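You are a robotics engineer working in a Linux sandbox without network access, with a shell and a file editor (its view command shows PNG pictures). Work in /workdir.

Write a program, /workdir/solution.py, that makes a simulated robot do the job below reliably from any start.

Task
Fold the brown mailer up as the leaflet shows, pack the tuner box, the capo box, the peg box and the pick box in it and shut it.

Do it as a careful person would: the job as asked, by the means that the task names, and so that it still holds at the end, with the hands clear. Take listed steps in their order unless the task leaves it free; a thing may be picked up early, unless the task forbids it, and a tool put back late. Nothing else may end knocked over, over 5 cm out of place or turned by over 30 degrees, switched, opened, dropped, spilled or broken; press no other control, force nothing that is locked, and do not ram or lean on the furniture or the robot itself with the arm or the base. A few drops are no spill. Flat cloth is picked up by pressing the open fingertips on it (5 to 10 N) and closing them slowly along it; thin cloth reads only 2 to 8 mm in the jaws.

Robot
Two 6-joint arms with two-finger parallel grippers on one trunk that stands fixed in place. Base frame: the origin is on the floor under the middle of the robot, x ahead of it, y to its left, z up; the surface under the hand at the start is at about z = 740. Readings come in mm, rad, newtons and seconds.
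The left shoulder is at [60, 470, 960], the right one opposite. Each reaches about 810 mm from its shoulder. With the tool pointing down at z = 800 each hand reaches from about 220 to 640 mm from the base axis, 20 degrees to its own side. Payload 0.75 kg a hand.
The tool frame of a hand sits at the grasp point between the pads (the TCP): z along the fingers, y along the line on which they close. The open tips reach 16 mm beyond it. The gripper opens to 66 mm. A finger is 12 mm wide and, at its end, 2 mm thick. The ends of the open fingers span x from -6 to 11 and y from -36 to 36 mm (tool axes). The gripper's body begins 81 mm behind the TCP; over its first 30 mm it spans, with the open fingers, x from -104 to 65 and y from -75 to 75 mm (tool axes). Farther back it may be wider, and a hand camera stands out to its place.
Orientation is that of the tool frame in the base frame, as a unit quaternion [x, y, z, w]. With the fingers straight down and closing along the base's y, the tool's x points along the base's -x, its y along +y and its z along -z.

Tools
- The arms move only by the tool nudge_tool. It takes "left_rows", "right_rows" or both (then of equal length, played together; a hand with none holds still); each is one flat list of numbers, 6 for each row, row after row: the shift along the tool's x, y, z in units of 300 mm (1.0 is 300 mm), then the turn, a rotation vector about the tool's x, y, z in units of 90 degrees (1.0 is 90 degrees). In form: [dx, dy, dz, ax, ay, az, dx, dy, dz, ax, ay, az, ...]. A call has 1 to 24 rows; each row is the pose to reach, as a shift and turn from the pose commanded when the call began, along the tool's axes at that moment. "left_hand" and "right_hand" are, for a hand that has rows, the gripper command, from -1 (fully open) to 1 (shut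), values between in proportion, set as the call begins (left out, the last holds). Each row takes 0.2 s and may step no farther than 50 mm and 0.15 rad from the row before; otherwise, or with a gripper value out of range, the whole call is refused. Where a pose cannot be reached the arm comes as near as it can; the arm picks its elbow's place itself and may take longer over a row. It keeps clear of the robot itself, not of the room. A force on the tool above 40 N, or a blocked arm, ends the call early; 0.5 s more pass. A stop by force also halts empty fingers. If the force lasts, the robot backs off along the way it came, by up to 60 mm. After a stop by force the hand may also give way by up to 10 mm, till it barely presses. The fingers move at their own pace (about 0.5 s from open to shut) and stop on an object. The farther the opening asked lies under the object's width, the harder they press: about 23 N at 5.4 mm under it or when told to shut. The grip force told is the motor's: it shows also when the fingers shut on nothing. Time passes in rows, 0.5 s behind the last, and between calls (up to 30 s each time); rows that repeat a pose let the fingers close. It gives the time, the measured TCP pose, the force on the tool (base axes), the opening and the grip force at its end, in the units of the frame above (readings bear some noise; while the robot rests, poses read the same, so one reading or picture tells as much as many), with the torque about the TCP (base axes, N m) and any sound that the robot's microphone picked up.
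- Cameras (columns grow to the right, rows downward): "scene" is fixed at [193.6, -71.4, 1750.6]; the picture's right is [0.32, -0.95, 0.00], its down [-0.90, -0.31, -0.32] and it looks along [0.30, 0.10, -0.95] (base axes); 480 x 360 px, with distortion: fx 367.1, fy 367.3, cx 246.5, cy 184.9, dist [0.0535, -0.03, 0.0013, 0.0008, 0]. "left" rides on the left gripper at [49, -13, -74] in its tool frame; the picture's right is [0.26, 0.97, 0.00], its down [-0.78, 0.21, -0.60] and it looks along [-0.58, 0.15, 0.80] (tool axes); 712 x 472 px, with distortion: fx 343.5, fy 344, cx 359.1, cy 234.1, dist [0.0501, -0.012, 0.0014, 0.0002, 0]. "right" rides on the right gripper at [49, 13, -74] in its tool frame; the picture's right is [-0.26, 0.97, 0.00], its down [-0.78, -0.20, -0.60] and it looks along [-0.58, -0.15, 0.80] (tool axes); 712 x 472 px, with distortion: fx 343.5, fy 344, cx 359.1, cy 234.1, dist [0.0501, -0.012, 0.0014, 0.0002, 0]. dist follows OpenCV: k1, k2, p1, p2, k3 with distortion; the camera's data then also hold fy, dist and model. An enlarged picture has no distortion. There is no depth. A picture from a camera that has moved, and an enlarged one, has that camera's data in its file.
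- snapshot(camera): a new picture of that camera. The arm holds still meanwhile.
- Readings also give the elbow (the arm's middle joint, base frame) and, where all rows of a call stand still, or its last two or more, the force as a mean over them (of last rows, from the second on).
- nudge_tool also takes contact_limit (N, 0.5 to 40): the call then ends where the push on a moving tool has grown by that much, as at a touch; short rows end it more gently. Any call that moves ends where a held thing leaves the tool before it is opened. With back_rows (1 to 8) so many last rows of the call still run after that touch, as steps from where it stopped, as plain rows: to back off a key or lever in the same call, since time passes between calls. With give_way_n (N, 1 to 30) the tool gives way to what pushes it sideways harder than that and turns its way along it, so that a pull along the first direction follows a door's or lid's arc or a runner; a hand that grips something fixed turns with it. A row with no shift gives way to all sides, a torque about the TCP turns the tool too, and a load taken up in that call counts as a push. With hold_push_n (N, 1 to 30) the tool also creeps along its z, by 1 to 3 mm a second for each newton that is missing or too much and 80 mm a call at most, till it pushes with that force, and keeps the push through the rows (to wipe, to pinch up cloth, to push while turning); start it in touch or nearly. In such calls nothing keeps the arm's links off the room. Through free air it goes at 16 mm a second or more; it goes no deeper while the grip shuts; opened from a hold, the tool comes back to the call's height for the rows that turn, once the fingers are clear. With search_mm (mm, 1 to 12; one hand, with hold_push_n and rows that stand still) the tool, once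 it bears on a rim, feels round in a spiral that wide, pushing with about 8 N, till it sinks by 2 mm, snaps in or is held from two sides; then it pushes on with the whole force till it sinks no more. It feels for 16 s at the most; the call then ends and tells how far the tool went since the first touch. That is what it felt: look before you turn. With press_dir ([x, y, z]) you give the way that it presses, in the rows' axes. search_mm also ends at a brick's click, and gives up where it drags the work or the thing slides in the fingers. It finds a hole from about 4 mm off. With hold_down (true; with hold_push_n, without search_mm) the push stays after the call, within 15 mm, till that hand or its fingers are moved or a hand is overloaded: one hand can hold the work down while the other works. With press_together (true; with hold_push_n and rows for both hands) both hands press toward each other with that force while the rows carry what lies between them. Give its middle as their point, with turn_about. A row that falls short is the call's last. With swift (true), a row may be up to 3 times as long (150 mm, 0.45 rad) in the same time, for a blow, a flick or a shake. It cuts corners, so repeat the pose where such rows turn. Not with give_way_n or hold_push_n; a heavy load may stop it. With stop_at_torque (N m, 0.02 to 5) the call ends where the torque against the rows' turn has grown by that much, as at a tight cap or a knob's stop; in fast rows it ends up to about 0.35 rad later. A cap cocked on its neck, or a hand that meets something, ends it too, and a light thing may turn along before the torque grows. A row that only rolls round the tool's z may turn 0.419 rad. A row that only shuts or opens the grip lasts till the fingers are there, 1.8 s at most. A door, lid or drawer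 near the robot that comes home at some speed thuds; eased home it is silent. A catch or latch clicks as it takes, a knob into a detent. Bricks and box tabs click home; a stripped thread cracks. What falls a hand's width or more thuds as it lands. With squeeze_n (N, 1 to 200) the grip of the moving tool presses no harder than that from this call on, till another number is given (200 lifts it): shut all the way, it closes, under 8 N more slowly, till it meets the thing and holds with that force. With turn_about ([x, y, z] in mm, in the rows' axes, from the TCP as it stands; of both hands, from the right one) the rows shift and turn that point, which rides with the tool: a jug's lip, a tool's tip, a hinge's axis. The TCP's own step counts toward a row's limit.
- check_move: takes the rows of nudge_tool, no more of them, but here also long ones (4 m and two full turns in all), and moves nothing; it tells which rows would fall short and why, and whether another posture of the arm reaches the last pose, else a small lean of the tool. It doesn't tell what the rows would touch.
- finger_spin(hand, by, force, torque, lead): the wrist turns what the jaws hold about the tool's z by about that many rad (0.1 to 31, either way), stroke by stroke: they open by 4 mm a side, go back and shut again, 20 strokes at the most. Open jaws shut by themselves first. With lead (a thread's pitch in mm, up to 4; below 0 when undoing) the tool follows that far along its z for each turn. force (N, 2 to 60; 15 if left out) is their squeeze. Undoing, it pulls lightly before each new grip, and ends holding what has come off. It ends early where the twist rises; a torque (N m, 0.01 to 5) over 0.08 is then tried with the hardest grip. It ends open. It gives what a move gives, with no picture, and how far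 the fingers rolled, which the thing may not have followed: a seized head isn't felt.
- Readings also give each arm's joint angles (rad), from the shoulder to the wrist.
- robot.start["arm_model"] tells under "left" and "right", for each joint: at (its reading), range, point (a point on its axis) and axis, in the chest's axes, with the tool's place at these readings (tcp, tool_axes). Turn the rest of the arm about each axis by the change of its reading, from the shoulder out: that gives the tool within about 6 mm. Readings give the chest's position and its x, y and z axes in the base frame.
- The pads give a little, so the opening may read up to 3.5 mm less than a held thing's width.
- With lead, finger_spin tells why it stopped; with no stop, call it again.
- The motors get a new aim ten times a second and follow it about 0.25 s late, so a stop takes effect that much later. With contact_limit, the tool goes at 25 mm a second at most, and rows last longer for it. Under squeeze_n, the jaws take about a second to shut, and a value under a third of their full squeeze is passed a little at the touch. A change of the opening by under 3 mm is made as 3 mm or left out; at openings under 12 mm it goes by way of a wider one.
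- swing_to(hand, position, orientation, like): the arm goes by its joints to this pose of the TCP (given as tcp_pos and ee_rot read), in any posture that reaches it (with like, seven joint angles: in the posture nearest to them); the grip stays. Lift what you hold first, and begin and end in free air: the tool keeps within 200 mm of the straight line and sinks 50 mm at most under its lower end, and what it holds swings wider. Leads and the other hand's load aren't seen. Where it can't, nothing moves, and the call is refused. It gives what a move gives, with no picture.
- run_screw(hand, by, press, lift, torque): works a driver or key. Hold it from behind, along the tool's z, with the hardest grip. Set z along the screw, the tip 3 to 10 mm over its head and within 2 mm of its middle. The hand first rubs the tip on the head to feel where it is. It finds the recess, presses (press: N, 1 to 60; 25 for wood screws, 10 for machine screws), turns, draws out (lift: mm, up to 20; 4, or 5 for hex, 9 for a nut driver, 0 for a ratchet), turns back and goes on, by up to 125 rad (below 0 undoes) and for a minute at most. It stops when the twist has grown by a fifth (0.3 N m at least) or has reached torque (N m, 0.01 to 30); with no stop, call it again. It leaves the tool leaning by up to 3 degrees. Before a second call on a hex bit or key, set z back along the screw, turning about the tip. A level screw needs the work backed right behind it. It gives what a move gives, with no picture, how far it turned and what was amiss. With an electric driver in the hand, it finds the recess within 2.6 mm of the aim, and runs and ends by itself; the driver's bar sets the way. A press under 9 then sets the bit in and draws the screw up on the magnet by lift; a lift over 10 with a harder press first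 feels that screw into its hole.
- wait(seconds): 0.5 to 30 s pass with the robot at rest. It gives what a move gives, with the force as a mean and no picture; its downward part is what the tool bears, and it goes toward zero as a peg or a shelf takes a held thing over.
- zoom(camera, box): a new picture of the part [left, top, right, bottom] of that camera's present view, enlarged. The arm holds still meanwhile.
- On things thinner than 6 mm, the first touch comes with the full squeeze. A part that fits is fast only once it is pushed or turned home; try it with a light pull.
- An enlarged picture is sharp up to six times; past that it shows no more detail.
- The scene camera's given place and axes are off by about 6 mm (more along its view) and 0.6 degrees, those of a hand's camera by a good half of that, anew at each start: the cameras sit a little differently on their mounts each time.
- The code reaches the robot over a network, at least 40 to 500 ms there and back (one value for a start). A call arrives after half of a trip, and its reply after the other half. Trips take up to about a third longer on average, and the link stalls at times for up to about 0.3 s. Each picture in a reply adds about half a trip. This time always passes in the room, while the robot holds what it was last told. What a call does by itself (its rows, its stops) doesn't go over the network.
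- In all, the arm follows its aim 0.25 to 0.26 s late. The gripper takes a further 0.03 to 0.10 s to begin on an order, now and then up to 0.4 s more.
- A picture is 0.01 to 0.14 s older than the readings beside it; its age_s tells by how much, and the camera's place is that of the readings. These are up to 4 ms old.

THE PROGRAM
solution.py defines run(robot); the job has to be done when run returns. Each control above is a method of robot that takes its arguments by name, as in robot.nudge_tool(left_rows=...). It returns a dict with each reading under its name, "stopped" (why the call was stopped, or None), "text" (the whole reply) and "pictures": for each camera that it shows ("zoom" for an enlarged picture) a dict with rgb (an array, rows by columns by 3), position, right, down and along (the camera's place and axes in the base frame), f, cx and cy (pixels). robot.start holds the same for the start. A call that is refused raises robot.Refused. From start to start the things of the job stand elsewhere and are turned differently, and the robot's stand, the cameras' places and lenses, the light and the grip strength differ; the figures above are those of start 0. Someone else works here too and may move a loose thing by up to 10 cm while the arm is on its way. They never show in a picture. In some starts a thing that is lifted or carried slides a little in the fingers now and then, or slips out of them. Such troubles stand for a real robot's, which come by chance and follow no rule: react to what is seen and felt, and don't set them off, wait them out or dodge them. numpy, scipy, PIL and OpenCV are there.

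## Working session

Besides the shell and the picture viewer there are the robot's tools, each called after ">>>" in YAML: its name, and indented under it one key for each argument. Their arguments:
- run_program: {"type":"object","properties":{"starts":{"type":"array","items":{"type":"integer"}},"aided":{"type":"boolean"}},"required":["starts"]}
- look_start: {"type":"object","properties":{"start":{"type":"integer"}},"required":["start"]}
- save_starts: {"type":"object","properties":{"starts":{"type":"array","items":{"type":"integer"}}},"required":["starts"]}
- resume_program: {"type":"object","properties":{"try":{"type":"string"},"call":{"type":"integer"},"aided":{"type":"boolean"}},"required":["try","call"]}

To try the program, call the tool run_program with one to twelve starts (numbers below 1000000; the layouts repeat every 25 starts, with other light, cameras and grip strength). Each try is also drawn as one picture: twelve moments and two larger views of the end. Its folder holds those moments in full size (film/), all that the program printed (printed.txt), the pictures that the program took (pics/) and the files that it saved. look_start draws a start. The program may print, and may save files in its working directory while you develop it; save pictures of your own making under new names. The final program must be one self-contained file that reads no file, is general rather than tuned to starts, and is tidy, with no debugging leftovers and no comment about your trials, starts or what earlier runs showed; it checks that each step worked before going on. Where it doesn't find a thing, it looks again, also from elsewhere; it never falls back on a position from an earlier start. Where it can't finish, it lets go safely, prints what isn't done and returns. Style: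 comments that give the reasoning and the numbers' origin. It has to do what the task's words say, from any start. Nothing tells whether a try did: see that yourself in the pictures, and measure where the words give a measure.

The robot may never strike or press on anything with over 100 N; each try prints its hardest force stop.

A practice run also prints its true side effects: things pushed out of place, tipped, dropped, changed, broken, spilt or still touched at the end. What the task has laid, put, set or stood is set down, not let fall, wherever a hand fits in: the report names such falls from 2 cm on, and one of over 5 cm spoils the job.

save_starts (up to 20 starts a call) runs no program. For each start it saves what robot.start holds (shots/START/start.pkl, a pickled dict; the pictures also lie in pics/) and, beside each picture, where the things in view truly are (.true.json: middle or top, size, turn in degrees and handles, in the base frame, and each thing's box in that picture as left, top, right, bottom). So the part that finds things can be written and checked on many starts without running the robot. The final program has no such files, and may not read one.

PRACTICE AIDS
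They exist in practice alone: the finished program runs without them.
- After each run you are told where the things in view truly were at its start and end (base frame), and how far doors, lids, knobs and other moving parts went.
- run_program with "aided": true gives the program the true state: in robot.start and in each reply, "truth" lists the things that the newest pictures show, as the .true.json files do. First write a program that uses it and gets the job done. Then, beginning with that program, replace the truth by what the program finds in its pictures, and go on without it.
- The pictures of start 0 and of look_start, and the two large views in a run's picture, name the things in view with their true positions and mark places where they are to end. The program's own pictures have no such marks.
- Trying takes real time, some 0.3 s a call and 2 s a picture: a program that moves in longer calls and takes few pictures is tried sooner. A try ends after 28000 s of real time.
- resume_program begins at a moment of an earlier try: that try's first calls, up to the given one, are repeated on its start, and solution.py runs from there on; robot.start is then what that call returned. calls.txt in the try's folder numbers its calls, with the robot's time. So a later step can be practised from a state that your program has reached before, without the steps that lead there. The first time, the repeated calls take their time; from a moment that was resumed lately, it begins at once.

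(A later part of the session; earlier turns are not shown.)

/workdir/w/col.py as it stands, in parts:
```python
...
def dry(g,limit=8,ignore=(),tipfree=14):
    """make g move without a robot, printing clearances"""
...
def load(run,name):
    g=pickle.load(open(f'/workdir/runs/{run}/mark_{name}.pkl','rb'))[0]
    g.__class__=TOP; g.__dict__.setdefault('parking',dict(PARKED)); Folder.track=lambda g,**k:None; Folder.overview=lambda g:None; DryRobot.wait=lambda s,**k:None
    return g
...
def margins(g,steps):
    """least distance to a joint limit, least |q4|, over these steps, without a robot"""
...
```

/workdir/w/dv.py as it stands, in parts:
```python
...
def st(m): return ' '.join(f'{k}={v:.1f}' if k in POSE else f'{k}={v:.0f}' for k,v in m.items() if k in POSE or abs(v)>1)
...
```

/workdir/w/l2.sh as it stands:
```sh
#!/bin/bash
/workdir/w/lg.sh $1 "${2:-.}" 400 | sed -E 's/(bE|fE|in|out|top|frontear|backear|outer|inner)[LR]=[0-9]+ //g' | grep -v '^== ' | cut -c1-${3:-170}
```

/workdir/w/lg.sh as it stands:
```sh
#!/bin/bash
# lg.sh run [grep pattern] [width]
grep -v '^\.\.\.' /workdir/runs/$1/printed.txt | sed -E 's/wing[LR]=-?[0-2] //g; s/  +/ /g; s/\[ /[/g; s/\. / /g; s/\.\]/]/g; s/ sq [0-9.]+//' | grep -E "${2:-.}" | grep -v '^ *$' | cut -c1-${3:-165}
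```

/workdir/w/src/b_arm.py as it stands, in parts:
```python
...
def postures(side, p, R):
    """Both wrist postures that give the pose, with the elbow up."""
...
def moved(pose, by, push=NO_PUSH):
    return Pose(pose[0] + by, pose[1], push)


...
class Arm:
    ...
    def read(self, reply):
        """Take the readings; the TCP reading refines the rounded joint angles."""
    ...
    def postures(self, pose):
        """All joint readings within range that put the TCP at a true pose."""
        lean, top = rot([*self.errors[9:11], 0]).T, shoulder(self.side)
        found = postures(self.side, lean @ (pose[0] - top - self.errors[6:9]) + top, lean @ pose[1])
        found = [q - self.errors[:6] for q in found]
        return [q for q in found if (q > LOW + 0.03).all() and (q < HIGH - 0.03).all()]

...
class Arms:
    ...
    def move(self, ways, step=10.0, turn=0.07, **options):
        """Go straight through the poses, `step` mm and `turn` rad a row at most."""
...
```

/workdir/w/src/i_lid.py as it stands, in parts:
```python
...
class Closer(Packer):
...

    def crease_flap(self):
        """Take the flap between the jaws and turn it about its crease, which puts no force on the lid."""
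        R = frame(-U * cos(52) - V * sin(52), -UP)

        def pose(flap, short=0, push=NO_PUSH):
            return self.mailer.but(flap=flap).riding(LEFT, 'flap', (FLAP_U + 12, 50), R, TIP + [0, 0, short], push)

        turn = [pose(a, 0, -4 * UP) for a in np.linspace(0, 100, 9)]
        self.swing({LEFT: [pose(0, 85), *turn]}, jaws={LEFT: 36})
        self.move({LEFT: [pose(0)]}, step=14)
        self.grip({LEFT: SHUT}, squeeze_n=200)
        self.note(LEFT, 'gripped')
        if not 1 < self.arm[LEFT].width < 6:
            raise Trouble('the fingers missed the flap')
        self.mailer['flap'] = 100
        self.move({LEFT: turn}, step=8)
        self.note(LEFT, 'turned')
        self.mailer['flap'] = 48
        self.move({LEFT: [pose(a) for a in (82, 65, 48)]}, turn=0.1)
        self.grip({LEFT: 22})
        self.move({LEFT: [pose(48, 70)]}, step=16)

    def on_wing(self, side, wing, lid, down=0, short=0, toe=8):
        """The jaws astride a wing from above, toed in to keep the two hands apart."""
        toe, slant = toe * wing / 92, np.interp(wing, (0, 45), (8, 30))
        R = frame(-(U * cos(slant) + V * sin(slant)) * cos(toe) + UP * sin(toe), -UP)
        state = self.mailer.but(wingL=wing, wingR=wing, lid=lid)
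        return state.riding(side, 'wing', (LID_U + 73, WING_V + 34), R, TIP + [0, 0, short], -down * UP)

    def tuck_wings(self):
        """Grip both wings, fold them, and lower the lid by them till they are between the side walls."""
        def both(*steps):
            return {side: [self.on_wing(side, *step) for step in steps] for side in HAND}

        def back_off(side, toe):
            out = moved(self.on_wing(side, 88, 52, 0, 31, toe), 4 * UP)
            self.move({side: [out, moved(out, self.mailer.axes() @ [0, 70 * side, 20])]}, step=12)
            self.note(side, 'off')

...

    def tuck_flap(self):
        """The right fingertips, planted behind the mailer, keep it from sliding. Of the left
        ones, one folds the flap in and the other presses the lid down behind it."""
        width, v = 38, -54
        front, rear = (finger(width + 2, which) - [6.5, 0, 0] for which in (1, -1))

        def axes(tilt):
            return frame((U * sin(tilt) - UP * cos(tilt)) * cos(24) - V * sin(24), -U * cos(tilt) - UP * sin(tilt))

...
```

```bash
cd /workdir/w; ./lg.sh 084_start12 '^(19[0-9]|2[0-4][0-9]) |XX|!! call 2[0-4]' 220 | head -30; sed -n 219,230p /workdir/runs/084_start12/calls.txt | cut -c1-200; cat pv.py; ls /workdir/runs/084_start12 | head -40
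```

```text
192 TRACK/4 x=340.0 yaw=2.5 y=60.2 front=85 back=86 agree 0.67/4667 0.54/16289 | TRUE back=86 bEL=-10 front=85 fEL=-9 lid=1 @345,56,2
201 TRACK/1 x=398.7 yaw=-0.8 y=5.7 front=85 back=82 agree 0.69/4574 | TRUE bEL=-10 fEL=-9 @403,0,-1
207 at ear r tip [-84.7 -123.4 10 ] lag [0.3 0.4 2.1] F [-1 -1 -2] w 0.0 back=82 bEL=-10 front=84 fEL=-8 fER=-8 @403,0,-1
208 ear r tip [-33.5 -57.1 13.9] lag [3.4 -1.5 2.9] F [1 0 -2] w 0.0 back=82 bEL=-10 bER=-10 front=81 fEL=-8 fER=150 @403,0,-1
211 at ear r tip [83.5 -122.8 11.1] lag [1.4 -0.1 0.6] F [-5 -2 1] w 0.0 back=82 bEL=-10 bER=-10 front=81 fEL=-8 @403,0,-1
213 ear r tip [33.5 -60.1 17.5] lag [-2.6 1.6 1.4] F [-2 -2 -1] w 0.0 back=77 bEL=-10 bER=148 front=81 fEL=-8 fER=120 @403,0,-1
221 TRACK/1 x=398.9 yaw=-0.8 y=5.1 front=67 back=77 frontearR=84 backearR=84 agree 0.84/5852 | TRUE bEL=-10 fEL=-8 @404,-1,-1
 !! call 226 STOP stopped in row 8 (left hand): the force on the tool passed its limit at 41 N (the readings are from after the stop); the commanded pose is now the measured one
229 at ear l tip [-85.8 126.1 5.8] lag [-0.5 -3.1 -3.4] F [-9 13 15] w 0.3 back=77 bER=88 front=80 fEL=-8 fER=87 @404,0,-1
230 ear l tip [-39.5 57.7 22.4] lag [3.4 0.8 1.6] F [-1 1 -1] w 0.0 back=77 bEL=-10 bER=88 front=78 fEL=154 fER=87 @404,0,-1
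233 at ear l tip [84.9 121.5 9 ] lag [0.9 1.4 -0.2] F [1 0 0] w 0.0 back=77 bEL=-10 bER=88 front=78 fER=87 @404,0,-1
235 ear l tip [33.9 59.3 21.6] lag [-1.2 -0.8 -0.4] F [-3 3 -0] w 0.1 back=76 bEL=145 bER=88 front=80 fEL=116 fER=87 @404,0,-1
243 TRACK/1 x=399.9 yaw=-0.8 y=5.7 front=82 back=76 frontearR=84 backearR=84 frontearL=84 backearL=84 agree 0.79/5918 | TRUE bEL=86 fEL=82 @404,0,-1
219 643.8 s nudge_tool
220 647.8 s nudge_tool
221 648.1 s zoom
222 653.5 s nudge_tool
223 658.5 s nudge_tool
224 662.3 s nudge_tool
225 667.3 s nudge_tool
226 669.7 s nudge_tool
227 670.8 s swing_to
228 671.9 s swing_to
229 673.6 s nudge_tool
230 678.9 s nudge_tool
from col import *
ims=[]
for f in sys.argv[1:]:
    f=sorted(glob.glob('/workdir/runs/'+f.replace('/','*/pic_')+'*.pkl'))[-1]
    cams,before,m,T,known,o,k=pickle.load(open(f,'rb')); print(f,st(m))
    for c in cams: ims.append(cv2.resize(drawn(Sight(c),m,1),(540,360),interpolation=cv2.INTER_AREA))
sheet(ims,2 if len(ims)<=4 else 3)
calls.txt
film
film.png
mark_fill.pkl
mark_get_ready.pkl
mark_make_ears.pkl
mark_make_end_walls.pkl
mark_make_flap.pkl
mark_make_left.pkl
mark_make_right.pkl
mark_make_room.pkl
mark_shut.pkl
pic_101.pkl
pic_109.pkl
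pic_117.pkl
pic_125.pkl
pic_192.pkl
pic_201.pkl
pic_221.pkl
pic_243.pkl
pic_312.pkl
pic_374.pkl
pic_438.pkl
pic_449.pkl
pic_461.pkl
pic_488.pkl
pic_502.pkl
pics
printed.txt
solution.py
```

```bash
cd /workdir/w; python pv.py 084_start0/191 084_start0/210 084_start6/221 084_start14/213
```

```text
/workdir/runs/084_start0/pic_191.pkl x=396.2 yaw=-0.2 y=6.1 front=79 back=76 backearR=84
/workdir/runs/084_start0/pic_210.pkl x=396.1 yaw=-0.2 y=6.0 front=69 back=75 backearR=84 frontearL=84 backearL=84
/workdir/runs/084_start6/pic_221.pkl x=394.8 yaw=0.3 y=6.6 front=81 back=75 backearR=84
/workdir/runs/084_start14/pic_213.pkl x=396.7 yaw=-0.5 y=4.4 front=72 back=75 frontearR=84 backearR=84 backearL=84
```

View /workdir/w/a.png

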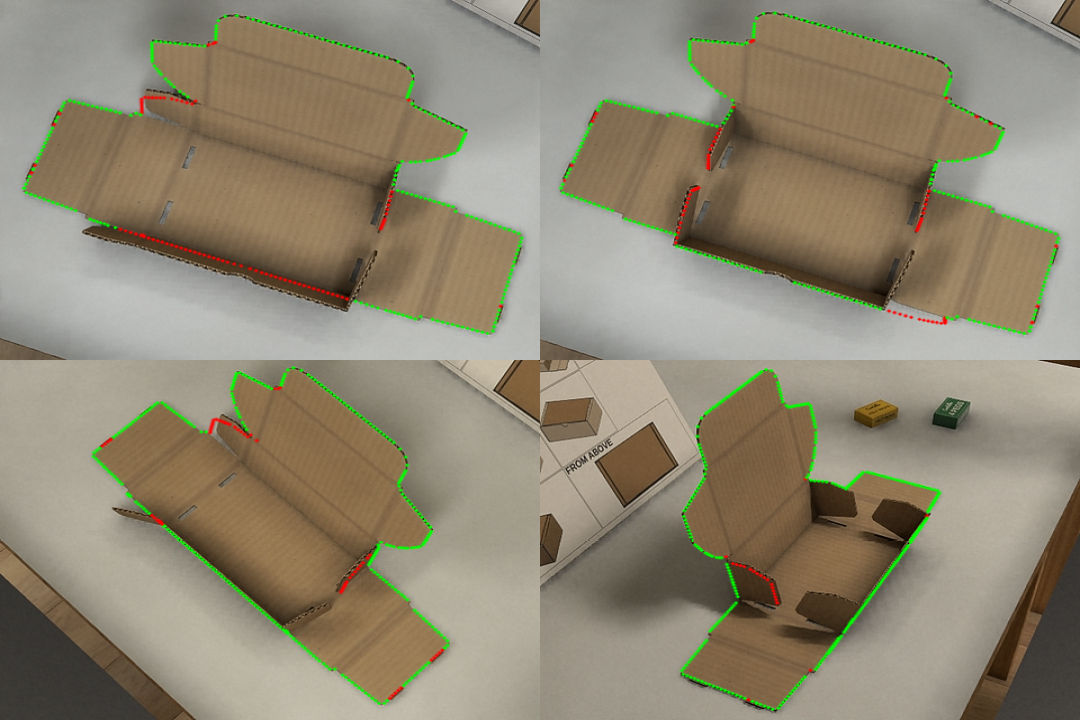

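```bash
cd /workdir/w; ./l2.sh 084_start6 '^(9|1[0-9])[0-9] |XX|Troub' 150 | head -60; cat t1.py | head -30
```

```text
101 TRACK/1 x=344.7 yaw=-5.8 y=68.0 agree 0.95/8491 | TRUE @350,67,-6
103 down l tip [-85.3 60 2.5] lag [1.1 -0 -0.4] F [-2 3 2] w 65.1 @350,67,-6
104 at edge l tip [-72.6 62 3 ] lag [-4.6 -2 -0.3] F [1 -2 -1] w 59.1 @357,66,-7
105 pressed l tip [-73.7 61.7 1.5] lag [1 -1.7 0.2] F [-4 3 20] w 59.3 @357,66,-7
107 pinched l tip [-73.3 61.6 1.5] lag [0.6 -1.6 0.2] F [-5 3 18] w 57.7 @357,66,-7
109 up l tip [-60.7 60.9 25.5] lag [-0.3 -0.9 1.6] F [-11 3 25] w 55.7 front=54 @357,65,-7
112 level l tip [-75.5 61 1.7] lag [-0.7 -1 -0.1] F [2 1 17] w 63.5 front=23 @359,65,-7
114 pinched l tip [-73.3 62.8 1.6] lag [-3 -2.8 -0.1] F [2 1 17] w 49.0 front=23 @356,66,-6
116 up l tip [-49.8 71.6 5.4] lag [-8.7 -11.6 18.2] F [-7 4 6] w 2.8 front=134 @351,76,-7
119 level l tip [-46.6 65.9 2.7] lag [-3.3 -5.9 0.1] F [2 1 21] w 10.8 front=76 @360,70,-7
121 pinched l tip [-44.8 65.9 3 ] lag [-5 -5.9 -0.3] F [4 0 20] w 2.3 front=86 @359,70,-7
122 shut l tip [-43.8 62.5 3.1] lag [-1 -2.5 -0.2] F [-2 3 9] w 2.1 front=87 @361,67,-6
124 pinned r tip [22.4 -53.4 3.2] lag [-0.4 3.4 0.8] F [-2 -2 10] w 0.0 front=87 @361,67,-6
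125 outside l tip [-61.6 60.9 39.8] lag [1.7 -0.9 3.5] F [4 -4 -3] w 34.3 front=82 @362,66,-7
126 over l tip [-18.8 59.9 25.6] lag [0.1 0.1 -3.7] F [-8 4 14] w 35.2 front=146 fEL=-24 fER=-24 @363,66,-7
127 over l tip [-17.6 60 23.4] lag [-1.2 -0 -1.5] F [-10 3 15] w 35.0 front=149 fEL=-37 fER=-37 @363,66,-7
129 back l tip [-62 59.9 39.2] lag [0.6 0.1 3.9] F [5 -5 -3] w 34.0 front=90 fEL=-25 fER=-25 @363,66,-7
131 gripped l tip [-55.6 60.8 6.3] lag [0.1 -0.8 0.2] F [2 -0 -0] w 1.8 front=89 fEL=-25 fER=-25 @360,67,-6
133 lifted l tip [-55.5 60.7 65.9] lag [0.2 0 0.4] F [2 -2 -1] w 1.8 front=81 fEL=-25 fER=-25 @359,66,-6 z791 tilt11
XX 133 ['make_end_walls:42', 'fold_back:217', 'swing:306']
Trouble: the right hand cannot work at [502 -91 845]
143 TRACK/4 x=354.4 yaw=-7.6 y=70.5 front=84 agree 0.91/11307 0.70/19145 | TRUE front=82 fEL=-25 fER=-25 @359,69,-8
149 TRACK/1 x=343.8 yaw=-7.8 y=72.3 front=84 agree 0.92/9241 | TRUE front=82 fEL=-25 @349,71,-8
153 pinned r tip [20.7 -50.9 3.3] lag [1.3 0.9 0.7] F [-3 -5 12] w 0.0 front=82 fEL=-25 fER=-25 @349,71,-8
154 outside l tip [-60.4 59.7 41.1] lag [0.5 0.3 2.2] F [3 -4 -0] w 33.8 front=86 fEL=-25 fER=-25 @349,71,-8
155 over l tip [-18.7 60.5 23.3] lag [-0.1 -0.5 -1.4] F [-9 4 9] w 34.5 front=150 fEL=-42 fER=-42 @349,71,-8
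156 over l tip [-17.5 60.4 21.6] lag [-1.3 -0.4 0.3] F [-8 4 8] w 34.3 front=153 fEL=-53 fER=-53 @349,71,-8
158 back l tip [-62.1 60.7 40.7] lag [0.7 -0.7 2.4] F [1 -1 -2] w 33.8 front=91 fEL=-29 fER=-29 @349,71,-8
160 gripped l tip [-55.5 59.8 6.2] lag [-0 0.2 0.3] F [2 -1 1] w 1.8 front=89 fEL=-29 fER=-29 @348,71,-7
162 lifted l tip [-55.9 59.5 65.3] lag [0.6 0.3 1 ] F [2 -3 -3] w 1.8 front=81 fEL=-29 fER=-29 @346,71,-8 z790 tilt11
165 under r tip [161.5 -106.3 5.7] lag [-10.9 8.9 -0.4] F [-2 -5 1] w 49.9 back=2 front=80 fEL=-29 lid=2 @349,74,-6 z789 tilt12
166 carried r tip [141.4 -70.6 -6 ] lag [2.2 2.3 5.8] F [2 3 -5] w 49.9 back=2 front=103 fEL=-29 lid=1 @347,73,-6 z758 tilt17
170 over l tip [19.5 -8.8 4.6] lag [1.4 -1.2 0.8] F [-2 1 -0] w 0.0 back=2 front=94 fEL=-28 fER=-29 lid=1 @351,73,-8 z760 tilt17
171 break l tip [17.4 -8 1.9] lag [-0.2 -2 1.1] F [0 0 8] w 0.0 back=16 front=91 fEL=-27 fER=-28 lid=4 @352,74,-7 z752 tilt11
171 break r tip [138.8 -69.3 19.4] lag [2.2 1.2 3.4] F [-3 -2 -4] w 50.4 back=16 front=91 fEL=-27 fER=-28 lid=4 @352,74,-7 z752 tilt11
172 break l tip [14.9 -7.8 1.2] lag [0.8 -2.2 1.9] F [1 1 8] w 0.0 back=32 front=91 fEL=-27 fER=-28 lid=4 @351,74,-8 z745 tilt3
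172 break r tip [132.2 -70.2 39.4] lag [0.3 2 4.9] F [2 1 -7] w 50.1 back=32 front=91 fEL=-27 fER=-28 lid=4 @351,74,-8 z745 tilt3
173 break l tip [14.2 -7.5 4.7] lag [0.8 -2.5 -1.7] F [-4 4 19] w 0.0 back=44 front=91 fEL=-27 fER=-28 lid=5 @350,74,-8
173 break r tip [121.3 -70.4 64.5] lag [-5.8 2.3 1.4] F [2 -1 -4] w 50.1 back=44 front=91 fEL=-27 fER=-28 lid=5 @350,74,-8
174 gripped r tip [106.5 -71.6 78.3] lag [-1.8 -0.4 -3.9] F [-3 -1 2] w 2.1 back=55 front=91 fEL=-27 fER=-28 lid=3 @350,73,-9
175 up r tip [93.7 -74.6 84.3] lag [-2.4 2.6 -2.4] F [2 -1 2] w 2.1 back=61 front=91 fEL=-27 fER=-28 lid=6 @349,72,-10
176 up r tip [80.1 -74 89.9] lag [-3.3 2 -3 ] F [7 1 3] w 2.1 back=70 front=91 fER=-28 lid=8 @349,72,-10
177 up r tip [65.4 -73.4 93 ] lag [-3.8 1.4 -3.7] F [4 -1 8] w 2.1 back=79 front=91 fER=-28 lid=8 @349,72,-10
178 up r tip [47.2 -72.7 93.8] lag [-0.9 0.7 -4.8] F [1 -5 14] w 2.3 back=90 front=91 fER=-28 lid=8 @349,72,-10
181 alone r tip [48.2 -72.2 93.8] lag [-1.9 0.2 -4.8] F [-0 -4 15] w 2.1 back=90 front=91 fER=-28 lid=8 @349,72,-10
182 drag r tip [23.4 -67.2 91.3] lag [7.9 -4.8 -5.2] F [-2 -4 15] w 2.1 back=102 front=91 fER=-28 lid=7 @341,70,-5
183 drag r tip [-0.4 -63.2 78.6] lag [17.3 -8.8 2 ] F [2 5 6] w 2.5 back=126 front=91 fER=-28 lid=-6 wingR=-3 @344,68,0
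184 drag r tip [-13.3 -63.7 69.1] lag [17.1 -8.3 3.6] F [-1 3 6] w 2.5 back=135 bER=-1 front=91 fER=-28 lid=-7 wingR=-3 @340,62,5
185 drag r tip [-20.5 -64.9 61.2] lag [12.7 -7.1 1.4] F [-1 1 8] w 3.0 back=140 bER=-7 front=91 fER=-28 wingR=-3 @340,61,5
186 drag r tip [-26.7 -65.3 52.7] lag [9.3 -6.7 -2 ] F [1 -0 10] w 3.2 back=144 bER=-15 front=91 fER=-28 lid=5 wingR=-4 @340,61,5
187 held r tip [-26.7 -65.3 52.7] lag [9.3 -6.7 -2 ] F [1 -0 10] w 3.2 back=146 bER=-24 front=91 fER=-28 lid=2 wingR=-4 @340,61,5
188 back r tip [57.6 -67.6 94.2] lag [2.5 -4.4 -4.8] F [-2 1 3] w 2.1 back=89 bER=-10 front=91 fER=-28 @350,60,2 z744 tilt1
190 off r tip [64 -138.9 117.1] lag [-0.1 -0.5 4.9] F [4 2 -2] w 30.1 back=86 bER=-10 front=91 fER=-28 @350,60,2
195 TRACK/4 x=345.4 yaw=2.0 y=61.6 front=85 back=85 agree 0.70/10723 0.49/22883 | TRUE bEL=-10 fEL=-27 @350,60,2
XX 240 ['make_ears:65']
Trouble: an ear is not folded in
from col import *
for x,y,yaw in ((345,55,2),(342,72,-8),(453,-18,-4),(470,-60,-20),(400,80,20),(330,-90,30),(330,110,-30)):
    g=load('081_start7','make_wings'); g.mailer.update(x=x,y=y,yaw=yaw); g.hand_view=lambda s:print('  hand at',g.arm[LEFT].pose()[0],g.arm[LEFT].q)
    g.sv=lambda:dv._sv(g)
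    import dv
    print(margins(g,['sv']))
```

```bash
cd /workdir/w; cat > t1.py <<'EOF'
from col import *
import glob
runs=['084_start%d'%s for s in (0,2,4,6,12,14)]
for r in runs:
    g=load(r,'make_flap'); print(r,st(g.mailer),'L err',np.round(g.arm[LEFT].errors[:6],3))
    for name,args in (('grip',(0,2)),('fold',(93,2)),('low',(93,52)),('toe12',(89,52,0,0,12)),('toe12out',(88,52,0,31,12)),('toe8out',(88,52,0,31,8))):
        print('  ',name,[np.round(q,2).tolist() for q in g.arm[LEFT].postures(g.on_wing(LEFT,*args))], '|',[np.round(q,2).tolist() for q in g.arm[RIGHT].postures(g.on_wing(RIGHT,*args[:4]))][:1])
EOF
python t1.py
```

```text
084_start0 x=451.1 yaw=-4.2 y=-17.7 front=89 back=89 frontearR=90 backearR=90 frontearL=90 backearL=90 outerL=90 topL=90 innerL=90 outerR=90 topR=90 innerR=90 flap=48 lid=2 L err [-0.  -0.   0.   0.  -0.  -0.1]
   grip [[0.66, 0.9, 0.72, 0.07, 1.45, -0.9]] | [[0.63, 0.68, 1.12, 0.09, 1.2, -0.91]]
   fold [[0.88, 0.58, 1.41, -0.5, 0.75, 1.2], [0.88, 0.58, 1.41, 2.65, -0.7, -1.94]] | [[0.89, 0.49, 1.57, -0.57, 0.7, 1.32]]
   low [[1.15, 0.83, 1.82, -2.1, 1.18, 2.87], [1.15, 0.83, 1.82, 1.04, -1.14, -0.27]] | [[1.19, 0.82, 1.86, -1.91, 1.21, 2.76]]
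   toe12 [[1.11, 0.8, 1.9, -2.25, 1.15, 2.91], [1.11, 0.8, 1.9, 0.89, -1.11, -0.24]] | [[1.18, 0.8, 1.9, -1.95, 1.2, 2.73]]
   toe12out [[1.17, 0.76, 2.0, -2.22, 1.2, 2.92], [1.17, 0.76, 2.0, 0.92, -1.15, -0.22]] | [[1.25, 0.77, 1.97, -1.9, 1.23, 2.74]]
   toe8out [[1.2, 0.78, 1.94, -2.11, 1.21, 2.86], [1.2, 0.78, 1.94, 1.03, -1.16, -0.28]] | [[1.25, 0.77, 1.97, -1.9, 1.23, 2.74]]
084_start2 x=451.0 yaw=-4.4 y=-17.6 front=89 back=89 frontearR=90 backearR=90 frontearL=90 backearL=90 outerL=90 topL=90 innerL=90 outerR=90 topR=90 innerR=90 flap=48 L err [ 0.   0.  -0.  -0.1  0.  -0. ]
   grip [[0.64, 0.87, 0.76, 0.18, 1.39, -0.98], [0.64, 0.87, 0.76, -2.96, -1.44, 2.16]] | [[0.59, 0.67, 1.14, 0.14, 1.25, -0.95]]
   fold [[0.87, 0.56, 1.44, -0.39, 0.68, 1.12], [0.87, 0.56, 1.44, 2.75, -0.74, -2.02]] | [[0.85, 0.48, 1.58, -0.52, 0.75, 1.28]]
   low [[1.13, 0.82, 1.85, -2.01, 1.13, 2.83], [1.13, 0.82, 1.85, 1.13, -1.19, -0.32]] | [[1.15, 0.81, 1.88, -1.87, 1.27, 2.74]]
   toe12 [[1.1, 0.79, 1.93, -2.17, 1.11, 2.86], [1.1, 0.79, 1.93, 0.98, -1.16, -0.28]] | [[1.14, 0.79, 1.91, -1.91, 1.26, 2.7]]
   toe12out [[1.15, 0.74, 2.03, -2.13, 1.15, 2.88], [1.15, 0.74, 2.03, 1.01, -1.21, -0.26]] | [[1.21, 0.76, 1.98, -1.86, 1.29, 2.71]]
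   toe8out [[1.18, 0.76, 1.97, -2.02, 1.16, 2.81], [1.18, 0.76, 1.97, 1.12, -1.22, -0.33]] | [[1.21, 0.76, 1.98, -1.86, 1.29, 2.71]]
084_start4 x=451.5 yaw=-4.4 y=-16.5 front=89 back=89 frontearR=90 backearR=90 frontearL=90 backearL=90 outerL=90 topL=90 innerL=90 outerR=90 topR=90 innerR=90 flap=48 lid=2 L err [-0.   0.   0.   0.   0.  -0.1]
   grip [[0.67, 0.9, 0.72, 0.08, 1.41, -0.95]] | [[0.61, 0.68, 1.12, 0.09, 1.24, -0.96]]
   fold [[0.89, 0.58, 1.41, -0.48, 0.69, 1.15], [0.89, 0.58, 1.41, 2.66, -0.74, -1.99]] | [[0.87, 0.49, 1.56, -0.57, 0.74, 1.27]]
   low [[1.16, 0.83, 1.83, -2.1, 1.13, 2.85], [1.16, 0.83, 1.83, 1.04, -1.18, -0.3]] | [[1.18, 0.82, 1.86, -1.91, 1.25, 2.72]]
   toe12 [[1.12, 0.8, 1.91, -2.25, 1.1, 2.88], [1.12, 0.8, 1.91, 0.89, -1.15, -0.26]] | [[1.17, 0.8, 1.89, -1.95, 1.23, 2.68]]
   toe12out [[1.18, 0.75, 2.0, -2.22, 1.15, 2.9], [1.18, 0.75, 2.0, 0.92, -1.19, -0.24]] | [[1.24, 0.77, 1.96, -1.9, 1.27, 2.69]]
   toe8out [[1.21, 0.77, 1.95, -2.11, 1.16, 2.83], [1.21, 0.77, 1.95, 1.03, -1.21, -0.31]] | [[1.24, 0.77, 1.96, -1.9, 1.27, 2.69]]
084_start6 x=450.8 yaw=-5.0 y=-16.0 front=89 back=89 frontearR=90 backearR=90 frontearL=90 backearL=90 outerL=90 topL=90 innerL=90 outerR=90 topR=90 innerR=90 flap=48 lid=2 L err [-0.  0.  0.  0.  0. -0.]
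   grip [[0.66, 0.9, 0.71, 0.08, 1.42, -0.98]] | [[0.64, 0.69, 1.12, 0.03, 1.21, -0.89]]
   fold [[0.89, 0.58, 1.42, -0.48, 0.7, 1.12], [0.89, 0.58, 1.42, 2.66, -0.73, -2.03]] | [[0.9, 0.51, 1.55, -0.64, 0.72, 1.35]]
   low [[1.15, 0.82, 1.84, -2.12, 1.14, 2.83], [1.15, 0.82, 1.84, 1.02, -1.17, -0.31]] | [[1.21, 0.83, 1.84, -1.95, 1.23, 2.75]]
   toe12 [[1.11, 0.79, 1.92, -2.28, 1.11, 2.87], [1.11, 0.79, 1.92, 0.86, -1.14, -0.27]] | [[1.2, 0.82, 1.87, -1.98, 1.21, 2.72]]
   toe12out [[1.17, 0.75, 2.02, -2.24, 1.15, 2.89], [1.17, 0.75, 2.02, 0.9, -1.19, -0.26]] | [[1.27, 0.78, 1.94, -1.93, 1.25, 2.73]]
   toe8out [[1.2, 0.76, 1.96, -2.13, 1.16, 2.82], [1.2, 0.76, 1.96, 1.01, -1.2, -0.32]] | [[1.27, 0.78, 1.94, -1.93, 1.25, 2.73]]
084_start12 x=451.4 yaw=-4.5 y=-17.3 front=89 back=89 frontearR=90 backearR=90 frontearL=90 backearL=90 outerL=90 topL=90 innerL=90 outerR=90 topR=90 innerR=90 flap=48 L err [ 0. -0.  0. -0.  0.  0.]
   grip [[0.65, 0.9, 0.72, 0.14, 1.4, -1.05], [0.65, 0.9, 0.72, -3.0, -1.46, 2.09]] | [[0.61, 0.69, 1.12, 0.07, 1.24, -0.9]]
   fold [[0.87, 0.58, 1.41, -0.43, 0.68, 1.05], [0.87, 0.58, 1.41, 2.71, -0.75, -2.09]] | [[0.87, 0.5, 1.56, -0.59, 0.73, 1.33]]
   low [[1.14, 0.83, 1.83, -2.05, 1.13, 2.75], [1.14, 0.83, 1.83, 1.09, -1.19, -0.39]] | [[1.18, 0.82, 1.86, -1.92, 1.25, 2.77]]
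   toe12 [[1.1, 0.8, 1.9, -2.2, 1.1, 2.78], [1.1, 0.8, 1.9, 0.94, -1.16, -0.36]] | [[1.17, 0.81, 1.89, -1.96, 1.23, 2.74]]
   toe12out [[1.16, 0.76, 2.0, -2.17, 1.14, 2.8], [1.16, 0.76, 2.0, 0.97, -1.21, -0.34]] | [[1.24, 0.77, 1.96, -1.91, 1.27, 2.74]]
   toe8out [[1.19, 0.77, 1.95, -2.06, 1.16, 2.74], [1.19, 0.77, 1.95, 1.08, -1.22, -0.41]] | [[1.24, 0.77, 1.96, -1.91, 1.27, 2.74]]
084_start14 x=451.4 yaw=-5.5 y=-19.4 front=89 back=89 frontearR=90 backearR=90 frontearL=90 backearL=90 outerL=90 topL=90 innerL=90 outerR=90 topR=90 innerR=90 flap=48 L err [ 0. -0.  0. -0.  0.  0.]
   grip [[0.64, 0.92, 0.68, 0.15, 1.42, -1.03], [0.64, 0.92, 0.68, -2.99, -1.47, 2.12]] | [[0.62, 0.66, 1.16, 0.09, 1.18, -0.93]]
   fold [[0.86, 0.58, 1.41, -0.4, 0.68, 1.06], [0.86, 0.58, 1.41, 2.74, -0.73, -2.08]] | [[0.88, 0.49, 1.58, -0.58, 0.69, 1.32]]
   low [[1.12, 0.82, 1.83, -2.06, 1.13, 2.8], [1.12, 0.82, 1.83, 1.08, -1.18, -0.34]] | [[1.19, 0.82, 1.86, -1.88, 1.21, 2.73]]
   toe12 [[1.08, 0.8, 1.91, -2.22, 1.1, 2.83], [1.08, 0.8, 1.91, 0.92, -1.15, -0.31]] | [[1.18, 0.8, 1.89, -1.92, 1.2, 2.7]]
   toe12out [[1.14, 0.75, 2.01, -2.18, 1.14, 2.85], [1.14, 0.75, 2.01, 0.96, -1.19, -0.29]] | [[1.26, 0.77, 1.96, -1.87, 1.23, 2.7]]
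   toe8out [[1.17, 0.77, 1.96, -2.07, 1.15, 2.79], [1.17, 0.77, 1.96, 1.07, -1.2, -0.36]] | [[1.26, 0.77, 1.96, -1.87, 1.23, 2.7]]
```

```bash
cd /workdir/w; cp -r src bak/085; python - <<'EOF'
import re
p='src/i_lid.py'; s=open(p).read()
s=s.replace("""            out = moved(self.on_wing(side, 88, 52, 0, 31, toe), 4 * UP)
            self.move({side: [out, moved(out, self.mailer.axes() @ [0, 70 * side, 20])]}, step=12)""",
"""            out = [moved(self.on_wing(side, 88, 52, 0, 31, toe), self.mailer.axes() @ by) for toe, by in ((toe, 4 * UP), (0, [0, 70 * side, 28]))]
            self.move({side: out}, step=12)""")
open(p,'w').write(s)
EOF
cat > t1.py <<'EOF'
from col import *
runs=['084_start%d'%s for s in (0,2,6,14)]
for x,y,yaw in ((453,-18,-4),(453,-18,-7),(453,-30,-4),(453,-10,-8),(453,-30,-8)):
  print(x,y,yaw)
  for r in runs:
    g=load(r,'make_flap'); g.mailer.update(x=x,y=y,yaw=yaw,flap=0)
    print('  ',margins(g,['crease_flap','park','tuck_wings','park','tuck_flap']).replace('park: | ',''))
EOF
python t1.py
```

```text
453 -18 -4
   crease_flap:L0.44(q1)w0.44 | tuck_wings:L0.14(q5)w0.59 R0.29(q5)w0.46 | tuck_flap:R0.11(q1)w1.14 L0.18(q5)w0.45
   crease_flap:L0.46(q1)w0.50 | tuck_wings:L0.19(q5)w0.55 R0.31(q5)w0.54 | tuck_flap:R0.11(q1)w1.20 L0.24(q1)w0.38
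   crease_flap:L0.44(q1)w0.48 | tuck_wings:L0.20(q5)w0.55 R0.29(q5)w0.47 | tuck_flap:R0.10(q1)w1.15 L0.20(q1)w0.41
   crease_flap:L0.45(q1)w0.50 | tuck_wings:L0.23(q5)w0.55 R0.31(q5)w0.47 | tuck_flap:R0.11(q1)w1.13 L0.22(q1)w0.39
453 -18 -7
   crease_flap:L0.41(q1)w0.49 | tuck_wings:L0.10(q5)w0.55 R0.33(q5)w0.45 | tuck_flap:R0.15(q1)w1.07 L0.20(q1)w0.41
   crease_flap:L0.42(q1)w0.55 | tuck_wings:L0.15(q5)w0.49 R0.35(q5)w0.53 | tuck_flap:R0.16(q1)w1.13 L0.24(q1)w0.35
   crease_flap:L0.42(q1)w0.53 | tuck_wings:L0.15(q5)w0.51 R0.33(q5)w0.46 | tuck_flap:R0.15(q1)w1.08 L0.21(q1)w0.37
   crease_flap:L0.41(q1)w0.54 | tuck_wings:L0.19(q5)w0.50 R0.35(q5)w0.46 | tuck_flap:R0.16(q1)w1.06 L0.22(q1)w0.36
453 -30 -4
   crease_flap:L0.42(q1)w0.42 | tuck_wings:L0.17(q5)w0.61 R0.26(q5)w0.45 | tuck_flap:R0.13(q1)w1.14 L0.14(q1)w0.48
   crease_flap:L0.44(q1)w0.48 | tuck_wings:L0.22(q5)w0.57 R0.28(q5)w0.52 | tuck_flap:R0.13(q1)w1.20 L0.18(q1)w0.42
   crease_flap:L0.43(q1)w0.46 | tuck_wings:L0.23(q5)w0.57 R0.25(q5)w0.45 | tuck_flap:R0.12(q1)w1.15 L0.14(q1)w0.44
   crease_flap:L0.43(q1)w0.47 | tuck_wings:L0.23(q1)w0.57 R0.28(q5)w0.45 | tuck_flap:R0.13(q1)w1.13 L0.16(q1)w0.43
453 -10 -8
   crease_flap:L0.41(q1)w0.52 | tuck_wings:L0.07(q5)w0.52 R0.33(q1)w0.46 | tuck_flap:R0.16(q1)w1.05 L0.24(q1)w0.38
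   crease_flap:L0.42(q1)w0.58 | tuck_wings:L0.12(q5)w0.46 R0.34(q1)w0.54 | tuck_flap:R0.16(q1)w1.11 L0.27(q1)w0.31
   crease_flap:L0.42(q1)w0.56 | tuck_wings:L0.12(q5)w0.48 R0.32(q1)w0.47 | tuck_flap:R0.15(q1)w1.05 L0.24(q1)w0.34
   crease_flap:L0.41(q1)w0.57 | tuck_wings:L0.15(q5)w0.47 R0.34(q1)w0.47 | tuck_flap:R0.16(q1)w1.04 L0.25(q1)w0.32
453 -30 -8
   crease_flap:L0.37(q1)w0.48 | tuck_wings:L0.00(q2)w0.55 R0.31(q5)w0.44 | tuck_flap:R0.19(q1)w1.05 L0.14(q1)w0.43
   crease_flap:L0.37(q1)w0.55 | tuck_wings: FAIL the left hand cannot work at [532. 121. 912.] | tuck_flap:R0.19(q1)w1.11 L0.17(q1)w0.38
   crease_flap:L0.37(q1)w0.53 | tuck_wings:L0.05(q2)w0.51 R0.31(q5)w0.44 | tuck_flap:R0.18(q1)w1.06 L0.15(q1)w0.39
   crease_flap:L0.36(q1)w0.54 | tuck_wings: FAIL the left hand cannot work at [532. 121. 912.] | tuck_flap:R0.19(q1)w1.04 L0.15(q1)w0.39
```

```bash
cd /workdir/w; cat > t1.py <<'EOF'
from col import *
import itertools
runs=['084_start%d'%s for s in (0,14)]
for dx,dy,da in itertools.product((-6,6),(-8,8),(-3,3)):
  x,y,yaw=452+dx,-18+dy,-3.5+da
  print(x,y,yaw)
  for r in runs:
    g=load(r,'make_flap'); g.mailer.update(x=x,y=y,yaw=yaw,flap=0)
    print('  ',margins(g,['crease_flap','park','tuck_wings','park','tuck_flap']).replace('park: | ',''))
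EOF
python t1.py
cat > t2.py <<'EOF'
from col import *
g=dry(load('084_start0','make_flap'),limit=14,ignore=('wingL','wingR')); g.shut_width=2
g.tuck_wings()
EOF
python t2.py
```

```text
446 -26 -6.5
   crease_flap:L0.43(q1)w0.46 | tuck_wings:L0.12(q5)w0.58 R0.30(q5)w0.44 | tuck_flap:R0.18(q1)w1.06 L0.19(q1)w0.43
   crease_flap:L0.42(q1)w0.52 | tuck_wings:L0.21(q5)w0.53 R0.32(q5)w0.44 | tuck_flap:R0.18(q1)w1.06 L0.21(q1)w0.38
446 -26 -0.5
   crease_flap:L0.45(q1)w0.37 | tuck_wings:L0.21(q5)w0.58 R0.22(q5)w0.45 | tuck_flap:R0.08(q1)w1.20 L0.06(q5)w0.51
   crease_flap:L0.46(q1)w0.42 | tuck_wings:L0.30(q5)w0.55 R0.24(q5)w0.46 | tuck_flap:R0.09(q1)w1.19 L0.15(q5)w0.46
446 -10 -6.5
   crease_flap:L0.45(q1)w0.49 | tuck_wings:L0.08(q5)w0.55 R0.34(q5)w0.46 | tuck_flap:R0.16(q1)w1.06 L0.23(q5)w0.39
   crease_flap:L0.45(q1)w0.55 | tuck_wings:L0.17(q5)w0.50 R0.35(q1)w0.46 | tuck_flap:R0.16(q1)w1.05 L0.27(q1)w0.33
446 -10 -0.5
   crease_flap:L0.47(q1)w0.40 | tuck_wings:L0.17(q5)w0.56 R0.26(q5)w0.47 | tuck_flap: FAIL the left hand cannot work at [401. -61. 957.]
   crease_flap:L0.48(q1)w0.45 | tuck_wings:L0.25(q5)w0.53 R0.28(q5)w0.48 | tuck_flap:R0.05(q1)w1.20 L0.12(q5)w0.41
458 -26 -6.5
   crease_flap:L0.38(q1)w0.47 | tuck_wings:L0.13(q5)w0.57 R0.31(q5)w0.45 | tuck_flap:R0.14(q1)w1.10 L0.14(q1)w0.44
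   crease_flap:L0.38(q1)w0.52 | tuck_wings:L0.08(q2)w0.52 R0.33(q5)w0.46 | tuck_flap:R0.14(q1)w1.09 L0.16(q1)w0.39
458 -26 -0.5
   crease_flap:L0.43(q1)w0.37 | tuck_wings:L0.22(q5)w0.60 R0.23(q5)w0.47 | tuck_flap:R0.03(q1)w1.24 L0.11(q5)w0.52
   crease_flap:L0.44(q1)w0.43 | tuck_wings:L0.30(q1)w0.57 R0.25(q5)w0.48 | tuck_flap:R0.03(q1)w1.23 L0.15(q1)w0.47
458 -10 -6.5
   crease_flap:L0.42(q1)w0.50 | tuck_wings:L0.09(q5)w0.54 R0.34(q1)w0.47 | tuck_flap:R0.12(q1)w1.09 L0.22(q1)w0.40
   crease_flap:L0.41(q1)w0.55 | tuck_wings:L0.18(q5)w0.49 R0.34(q1)w0.48 | tuck_flap:R0.12(q1)w1.09 L0.24(q1)w0.34
458 -10 -0.5
   crease_flap:L0.45(q1)w0.40 | tuck_wings:L0.17(q5)w0.58 R0.27(q5)w0.49 | tuck_flap:R0.04(q1)w1.18 L0.09(q5)w0.47
   crease_flap:L0.46(q1)w0.46 | tuck_wings:L0.26(q5)w0.55 R0.29(q5)w0.50 | tuck_flap:R0.05(q1)w1.17 L0.18(q5)w0.42
tuck_wings:73 n=15    
tuck_wings:75 n=4    
tuck_wings:76 n=3    
tuck_wings:82 n=31 Rf+/flap:2@30 Lf-/flap:2@30 Rf-/flap:14@30 Lf+/flap:14@30   
tuck_wings:82 n=16 Lf-/flap:-13@10 Rf+/flap:-13@10 Lf-/lid:-7@6 Rf+/lid:-7@6 Rf-/lid:0@6 Lf+/lid:0@6   
tuck_wings:86 n=4 Rf+/flap:2@3 Rmotor/deck:3@3 Lf-/flap:3@0 Rf-/outerR:5@0 Lf+/outerL:5@0 Lf+/topL:5@0   
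back_off:63 n=9 Lmotor/deck:0@2 Rf+/flap:2@0 Rmotor/deck:3@0 Rf-/outerR:6@0 Rf-/topR:6@0 Rf-/front:6@0   
tuck_wings:89 n=21 Rf+/flap:2@0 Rmotor/deck:3@0 Rf-/outerR:6@0 Rf-/topR:6@0 Rf-/front:6@0 Rf-/innerR:6@0  q4=0.01 
tuck_wings:90 n=8 Lf-/lid:-1@7 Lf-/flap:0@7 Rf+/flap:2@0 Rmotor/deck:3@0 Rf-/outerR:6@0 Rf-/topR:6@0   
tuck_wings:92 n=3 Lf-/lid:-1@0 Lf-/flap:0@0 Rf+/flap:3@2 Rmotor/deck:3@0 Rf+/front:6@0 Rf-/outerR:6@0   
back_off:63 n=10 Rmotor/deck:-5@0 Lf-/lid:-1@0 Lf-/flap:0@0 Rf+/flap:5@0 Lf+/lid:7@0 Rf+/front:10@0   
tuck_wings:95 n=2 Lf-/lid:0@1 Lf-/flap:2@1 Lf+/lid:7@1   
tuck_wings:97 n=20 Lf-/lid:0@0 Lf-/flap:2@0 Lf+/lid:7@0   
tuck_wings:99 n=20 Lf-/lid:0@0 Lf-/flap:2@0 Lf+/lid:7@0   
```

```bash
cd /workdir/w; ls /workdir/runs/084_start*/pic_4[5-9]*.pkl /workdir/runs/084_start*/pic_5*.pkl; for s in 2 4 6 12 14; do ./l2.sh 084_start$s 'TRACK/4' 200 | tail -2; done; python pv.py 084_start0/472 084_start2/480 2>&1 | tail -2; ls /workdir/runs/084_start2/pic*pkl
```

```text
/workdir/runs/084_start0/pic_453.pkl
/workdir/runs/084_start0/pic_472.pkl
/workdir/runs/084_start0/pic_485.pkl
/workdir/runs/084_start12/pic_461.pkl
/workdir/runs/084_start12/pic_488.pkl
/workdir/runs/084_start12/pic_502.pkl
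/workdir/runs/084_start14/pic_458.pkl
/workdir/runs/084_start14/pic_483.pkl
/workdir/runs/084_start14/pic_497.pkl
/workdir/runs/084_start2/pic_461.pkl
/workdir/runs/084_start2/pic_475.pkl
/workdir/runs/084_start4/pic_450.pkl
/workdir/runs/084_start4/pic_464.pkl
/workdir/runs/084_start6/pic_464.pkl
/workdir/runs/084_start6/pic_474.pkl
/workdir/runs/084_start6/pic_486.pkl
/workdir/runs/084_start6/pic_509.pkl
/workdir/runs/084_start6/pic_523.pkl
461 TRACK/4 x=447.6 yaw=-2.4 y=-16.9 front=89 back=91 flap=48 lid=48 wingL=88 wingR=88 agree 0.65/0 0.55/21676 | TRUE flap=44 wingL=88 wingR=88 @447,-21,-3
475 TRACK/4 x=447.7 yaw=-4.2 y=-14.3 front=89 back=91 flap=89 lid=105 wingL=88 wingR=88 agree 0.55/0 0.79/21620 | TRUE wingL=89 wingR=89 @447,-19,-5
450 TRACK/4 x=444.7 yaw=-2.5 y=-12.5 front=89 back=91 flap=45 lid=45 wingL=88 wingR=88 agree 0.46/1439 0.53/23191 | TRUE flap=40 wingL=88 wingR=88 @447,-17,-3
464 TRACK/4 x=444.6 yaw=-3.2 y=-10.6 front=89 back=91 flap=89 lid=113 wingL=88 wingR=88 agree 0.67/656 0.57/23595 | TRUE wingL=89 wingR=89 @447,-15,-4
509 TRACK/4 x=451.4 yaw=-3.9 y=-14.5 front=89 back=91 flap=45 lid=49 wingL=88 wingR=88 agree 0.54/2411 0.51/22289 | TRUE flap=42 wingL=88 wingR=88 @456,-17,-4
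523 TRACK/4 x=450.7 yaw=-6.2 y=-12.8 front=89 back=91 flap=89 lid=108 wingL=88 wingR=88 agree 0.70/2414 0.54/22526 | TRUE wingL=89 wingR=89 @455,-16,-6
488 TRACK/4 x=445.0 yaw=-4.0 y=-14.0 front=89 back=91 flap=45 lid=46 wingL=88 wingR=88 agree 0.58/3495 0.56/20023 | TRUE flap=41 wingL=88 @449,-21,-5
502 TRACK/4 x=443.5 yaw=-5.2 y=-12.7 front=89 back=91 flap=89 lid=105 wingL=88 wingR=88 agree 0.79/3395 0.51/19915 | TRUE wingL=89 @448,-19,-6
483 TRACK/4 x=447.9 yaw=-3.2 y=-19.7 front=89 back=91 flap=48 lid=48 wingL=88 wingR=88 agree 0.59/4834 0.67/24449 | TRUE flap=46 lid=48 wingR=88 @454,-19,-3
497 TRACK/4 x=447.0 yaw=-4.8 y=-18.1 front=89 back=91 flap=89 lid=108 wingL=88 wingR=88 agree 0.77/4530 0.76/23923 | TRUE wingR=89 @454,-18,-5
      ~~~~~~~~~~~~~~~~~~~~~~~~~~~~~~~~~~~~~~~~~~~~~~~~~~~~~~~~~~~~~~~~~~~^^^^
IndexError: list index out of range
/workdir/runs/084_start2/pic_102.pkl
/workdir/runs/084_start2/pic_167.pkl
/workdir/runs/084_start2/pic_174.pkl
/workdir/runs/084_start2/pic_193.pkl
/workdir/runs/084_start2/pic_212.pkl
/workdir/runs/084_start2/pic_284.pkl
/workdir/runs/084_start2/pic_352.pkl
/workdir/runs/084_start2/pic_416.pkl
/workdir/runs/084_start2/pic_426.pkl
/workdir/runs/084_start2/pic_438.pkl
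/workdir/runs/084_start2/pic_461.pkl
/workdir/runs/084_start2/pic_475.pkl
```

```bash
cd /workdir/w; cat > t1.py <<'EOF'
from col import *
g=load('084_start0','make_flap'); g.mailer.update(x=444,y=-10,yaw=-0.5,flap=45,lid=46,back=91,wingL=88,wingR=88)
def sw(ways,**k):
    for s,w in ways.items():
        for p in w: print(s,[np.round(q,2).tolist() for q in postures(s,p.p,p.R)])
    raise SystemExit
g.swing=sw; np.set_printoptions(precision=2)
g.tuck_flap()
EOF
python t1.py; python pv.py 084_start0/472 084_start2/461 084_start2/475
```

```text
-1 [[0.37, 1.03, 0.96, 0.87, 1.32, -2.62], [0.37, 1.03, 0.96, -2.28, -1.32, 0.52]]
-1 [[0.44, 1.15, 0.86, 0.89, 1.26, -2.6], [0.44, 1.15, 0.86, -2.25, -1.26, 0.54]]
-1 [[0.45, 1.17, 0.86, 0.9, 1.24, -2.61], [0.45, 1.17, 0.86, -2.25, -1.24, 0.54]]
-1 [[0.46, 1.16, 0.87, 0.9, 1.23, -2.61], [0.46, 1.16, 0.87, -2.24, -1.23, 0.53]]
1 [[1.06, 0.61, 1.14, -0.24, 0.8, 2.63], [1.06, 0.61, 1.14, 2.9, -0.8, -0.52]]
1 [[1.06, 0.67, 1.24, -0.28, 0.64, 2.69], [1.06, 0.67, 1.24, 2.86, -0.64, -0.45]]
1 [[1.05, 0.68, 1.25, -0.29, 0.62, 2.7], [1.05, 0.68, 1.25, 2.85, -0.62, -0.44]]
1 [[1.05, 0.7, 1.25, -0.29, 0.6, 2.69], [1.05, 0.7, 1.25, 2.85, -0.6, -0.45]]
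1 [[0.99, 0.77, 1.13, -0.06, 0.7, 2.51], [0.99, 0.77, 1.13, 3.09, -0.7, -0.63]]
1 [[0.94, 0.86, 0.96, 0.12, 0.87, 2.4], [0.94, 0.86, 0.96, -3.02, -0.87, -0.74]]
1 [[0.98, 0.81, 1.12, -0.03, 0.69, 2.49], [0.98, 0.81, 1.12, 3.11, -0.69, -0.65]]
1 [[1.02, 0.78, 1.23, -0.24, 0.55, 2.66], [1.02, 0.78, 1.23, 2.9, -0.55, -0.48]]
1 [[1.06, 0.78, 1.31, -0.57, 0.44, 2.94], [1.06, 0.78, 1.31, 2.57, -0.44, -0.2]]
/workdir/runs/084_start0/pic_472.pkl x=451.2 yaw=-2.2 y=-17.3 front=89 back=89 frontearR=90 backearR=90 frontearL=90 backearL=90 outerL=90 topL=90 innerL=90 outerR=90 topR=90 innerR=90 flap=75 lid=19 wingL=48 wingR=48
/workdir/runs/084_start2/pic_461.pkl x=447.6 yaw=-2.4 y=-16.9 front=89 back=91 frontearR=90 backearR=90 frontearL=90 backearL=90 outerL=90 topL=90 innerL=90 outerR=90 topR=90 innerR=90 flap=48 lid=48 wingL=88 wingR=88
/workdir/runs/084_start2/pic_475.pkl x=447.7 yaw=-4.2 y=-14.3 front=89 back=91 frontearR=90 backearR=90 frontearL=90 backearL=90 outerL=90 topL=90 innerL=90 outerR=90 topR=90 innerR=90 flap=89 lid=105 wingL=88 wingR=88
```

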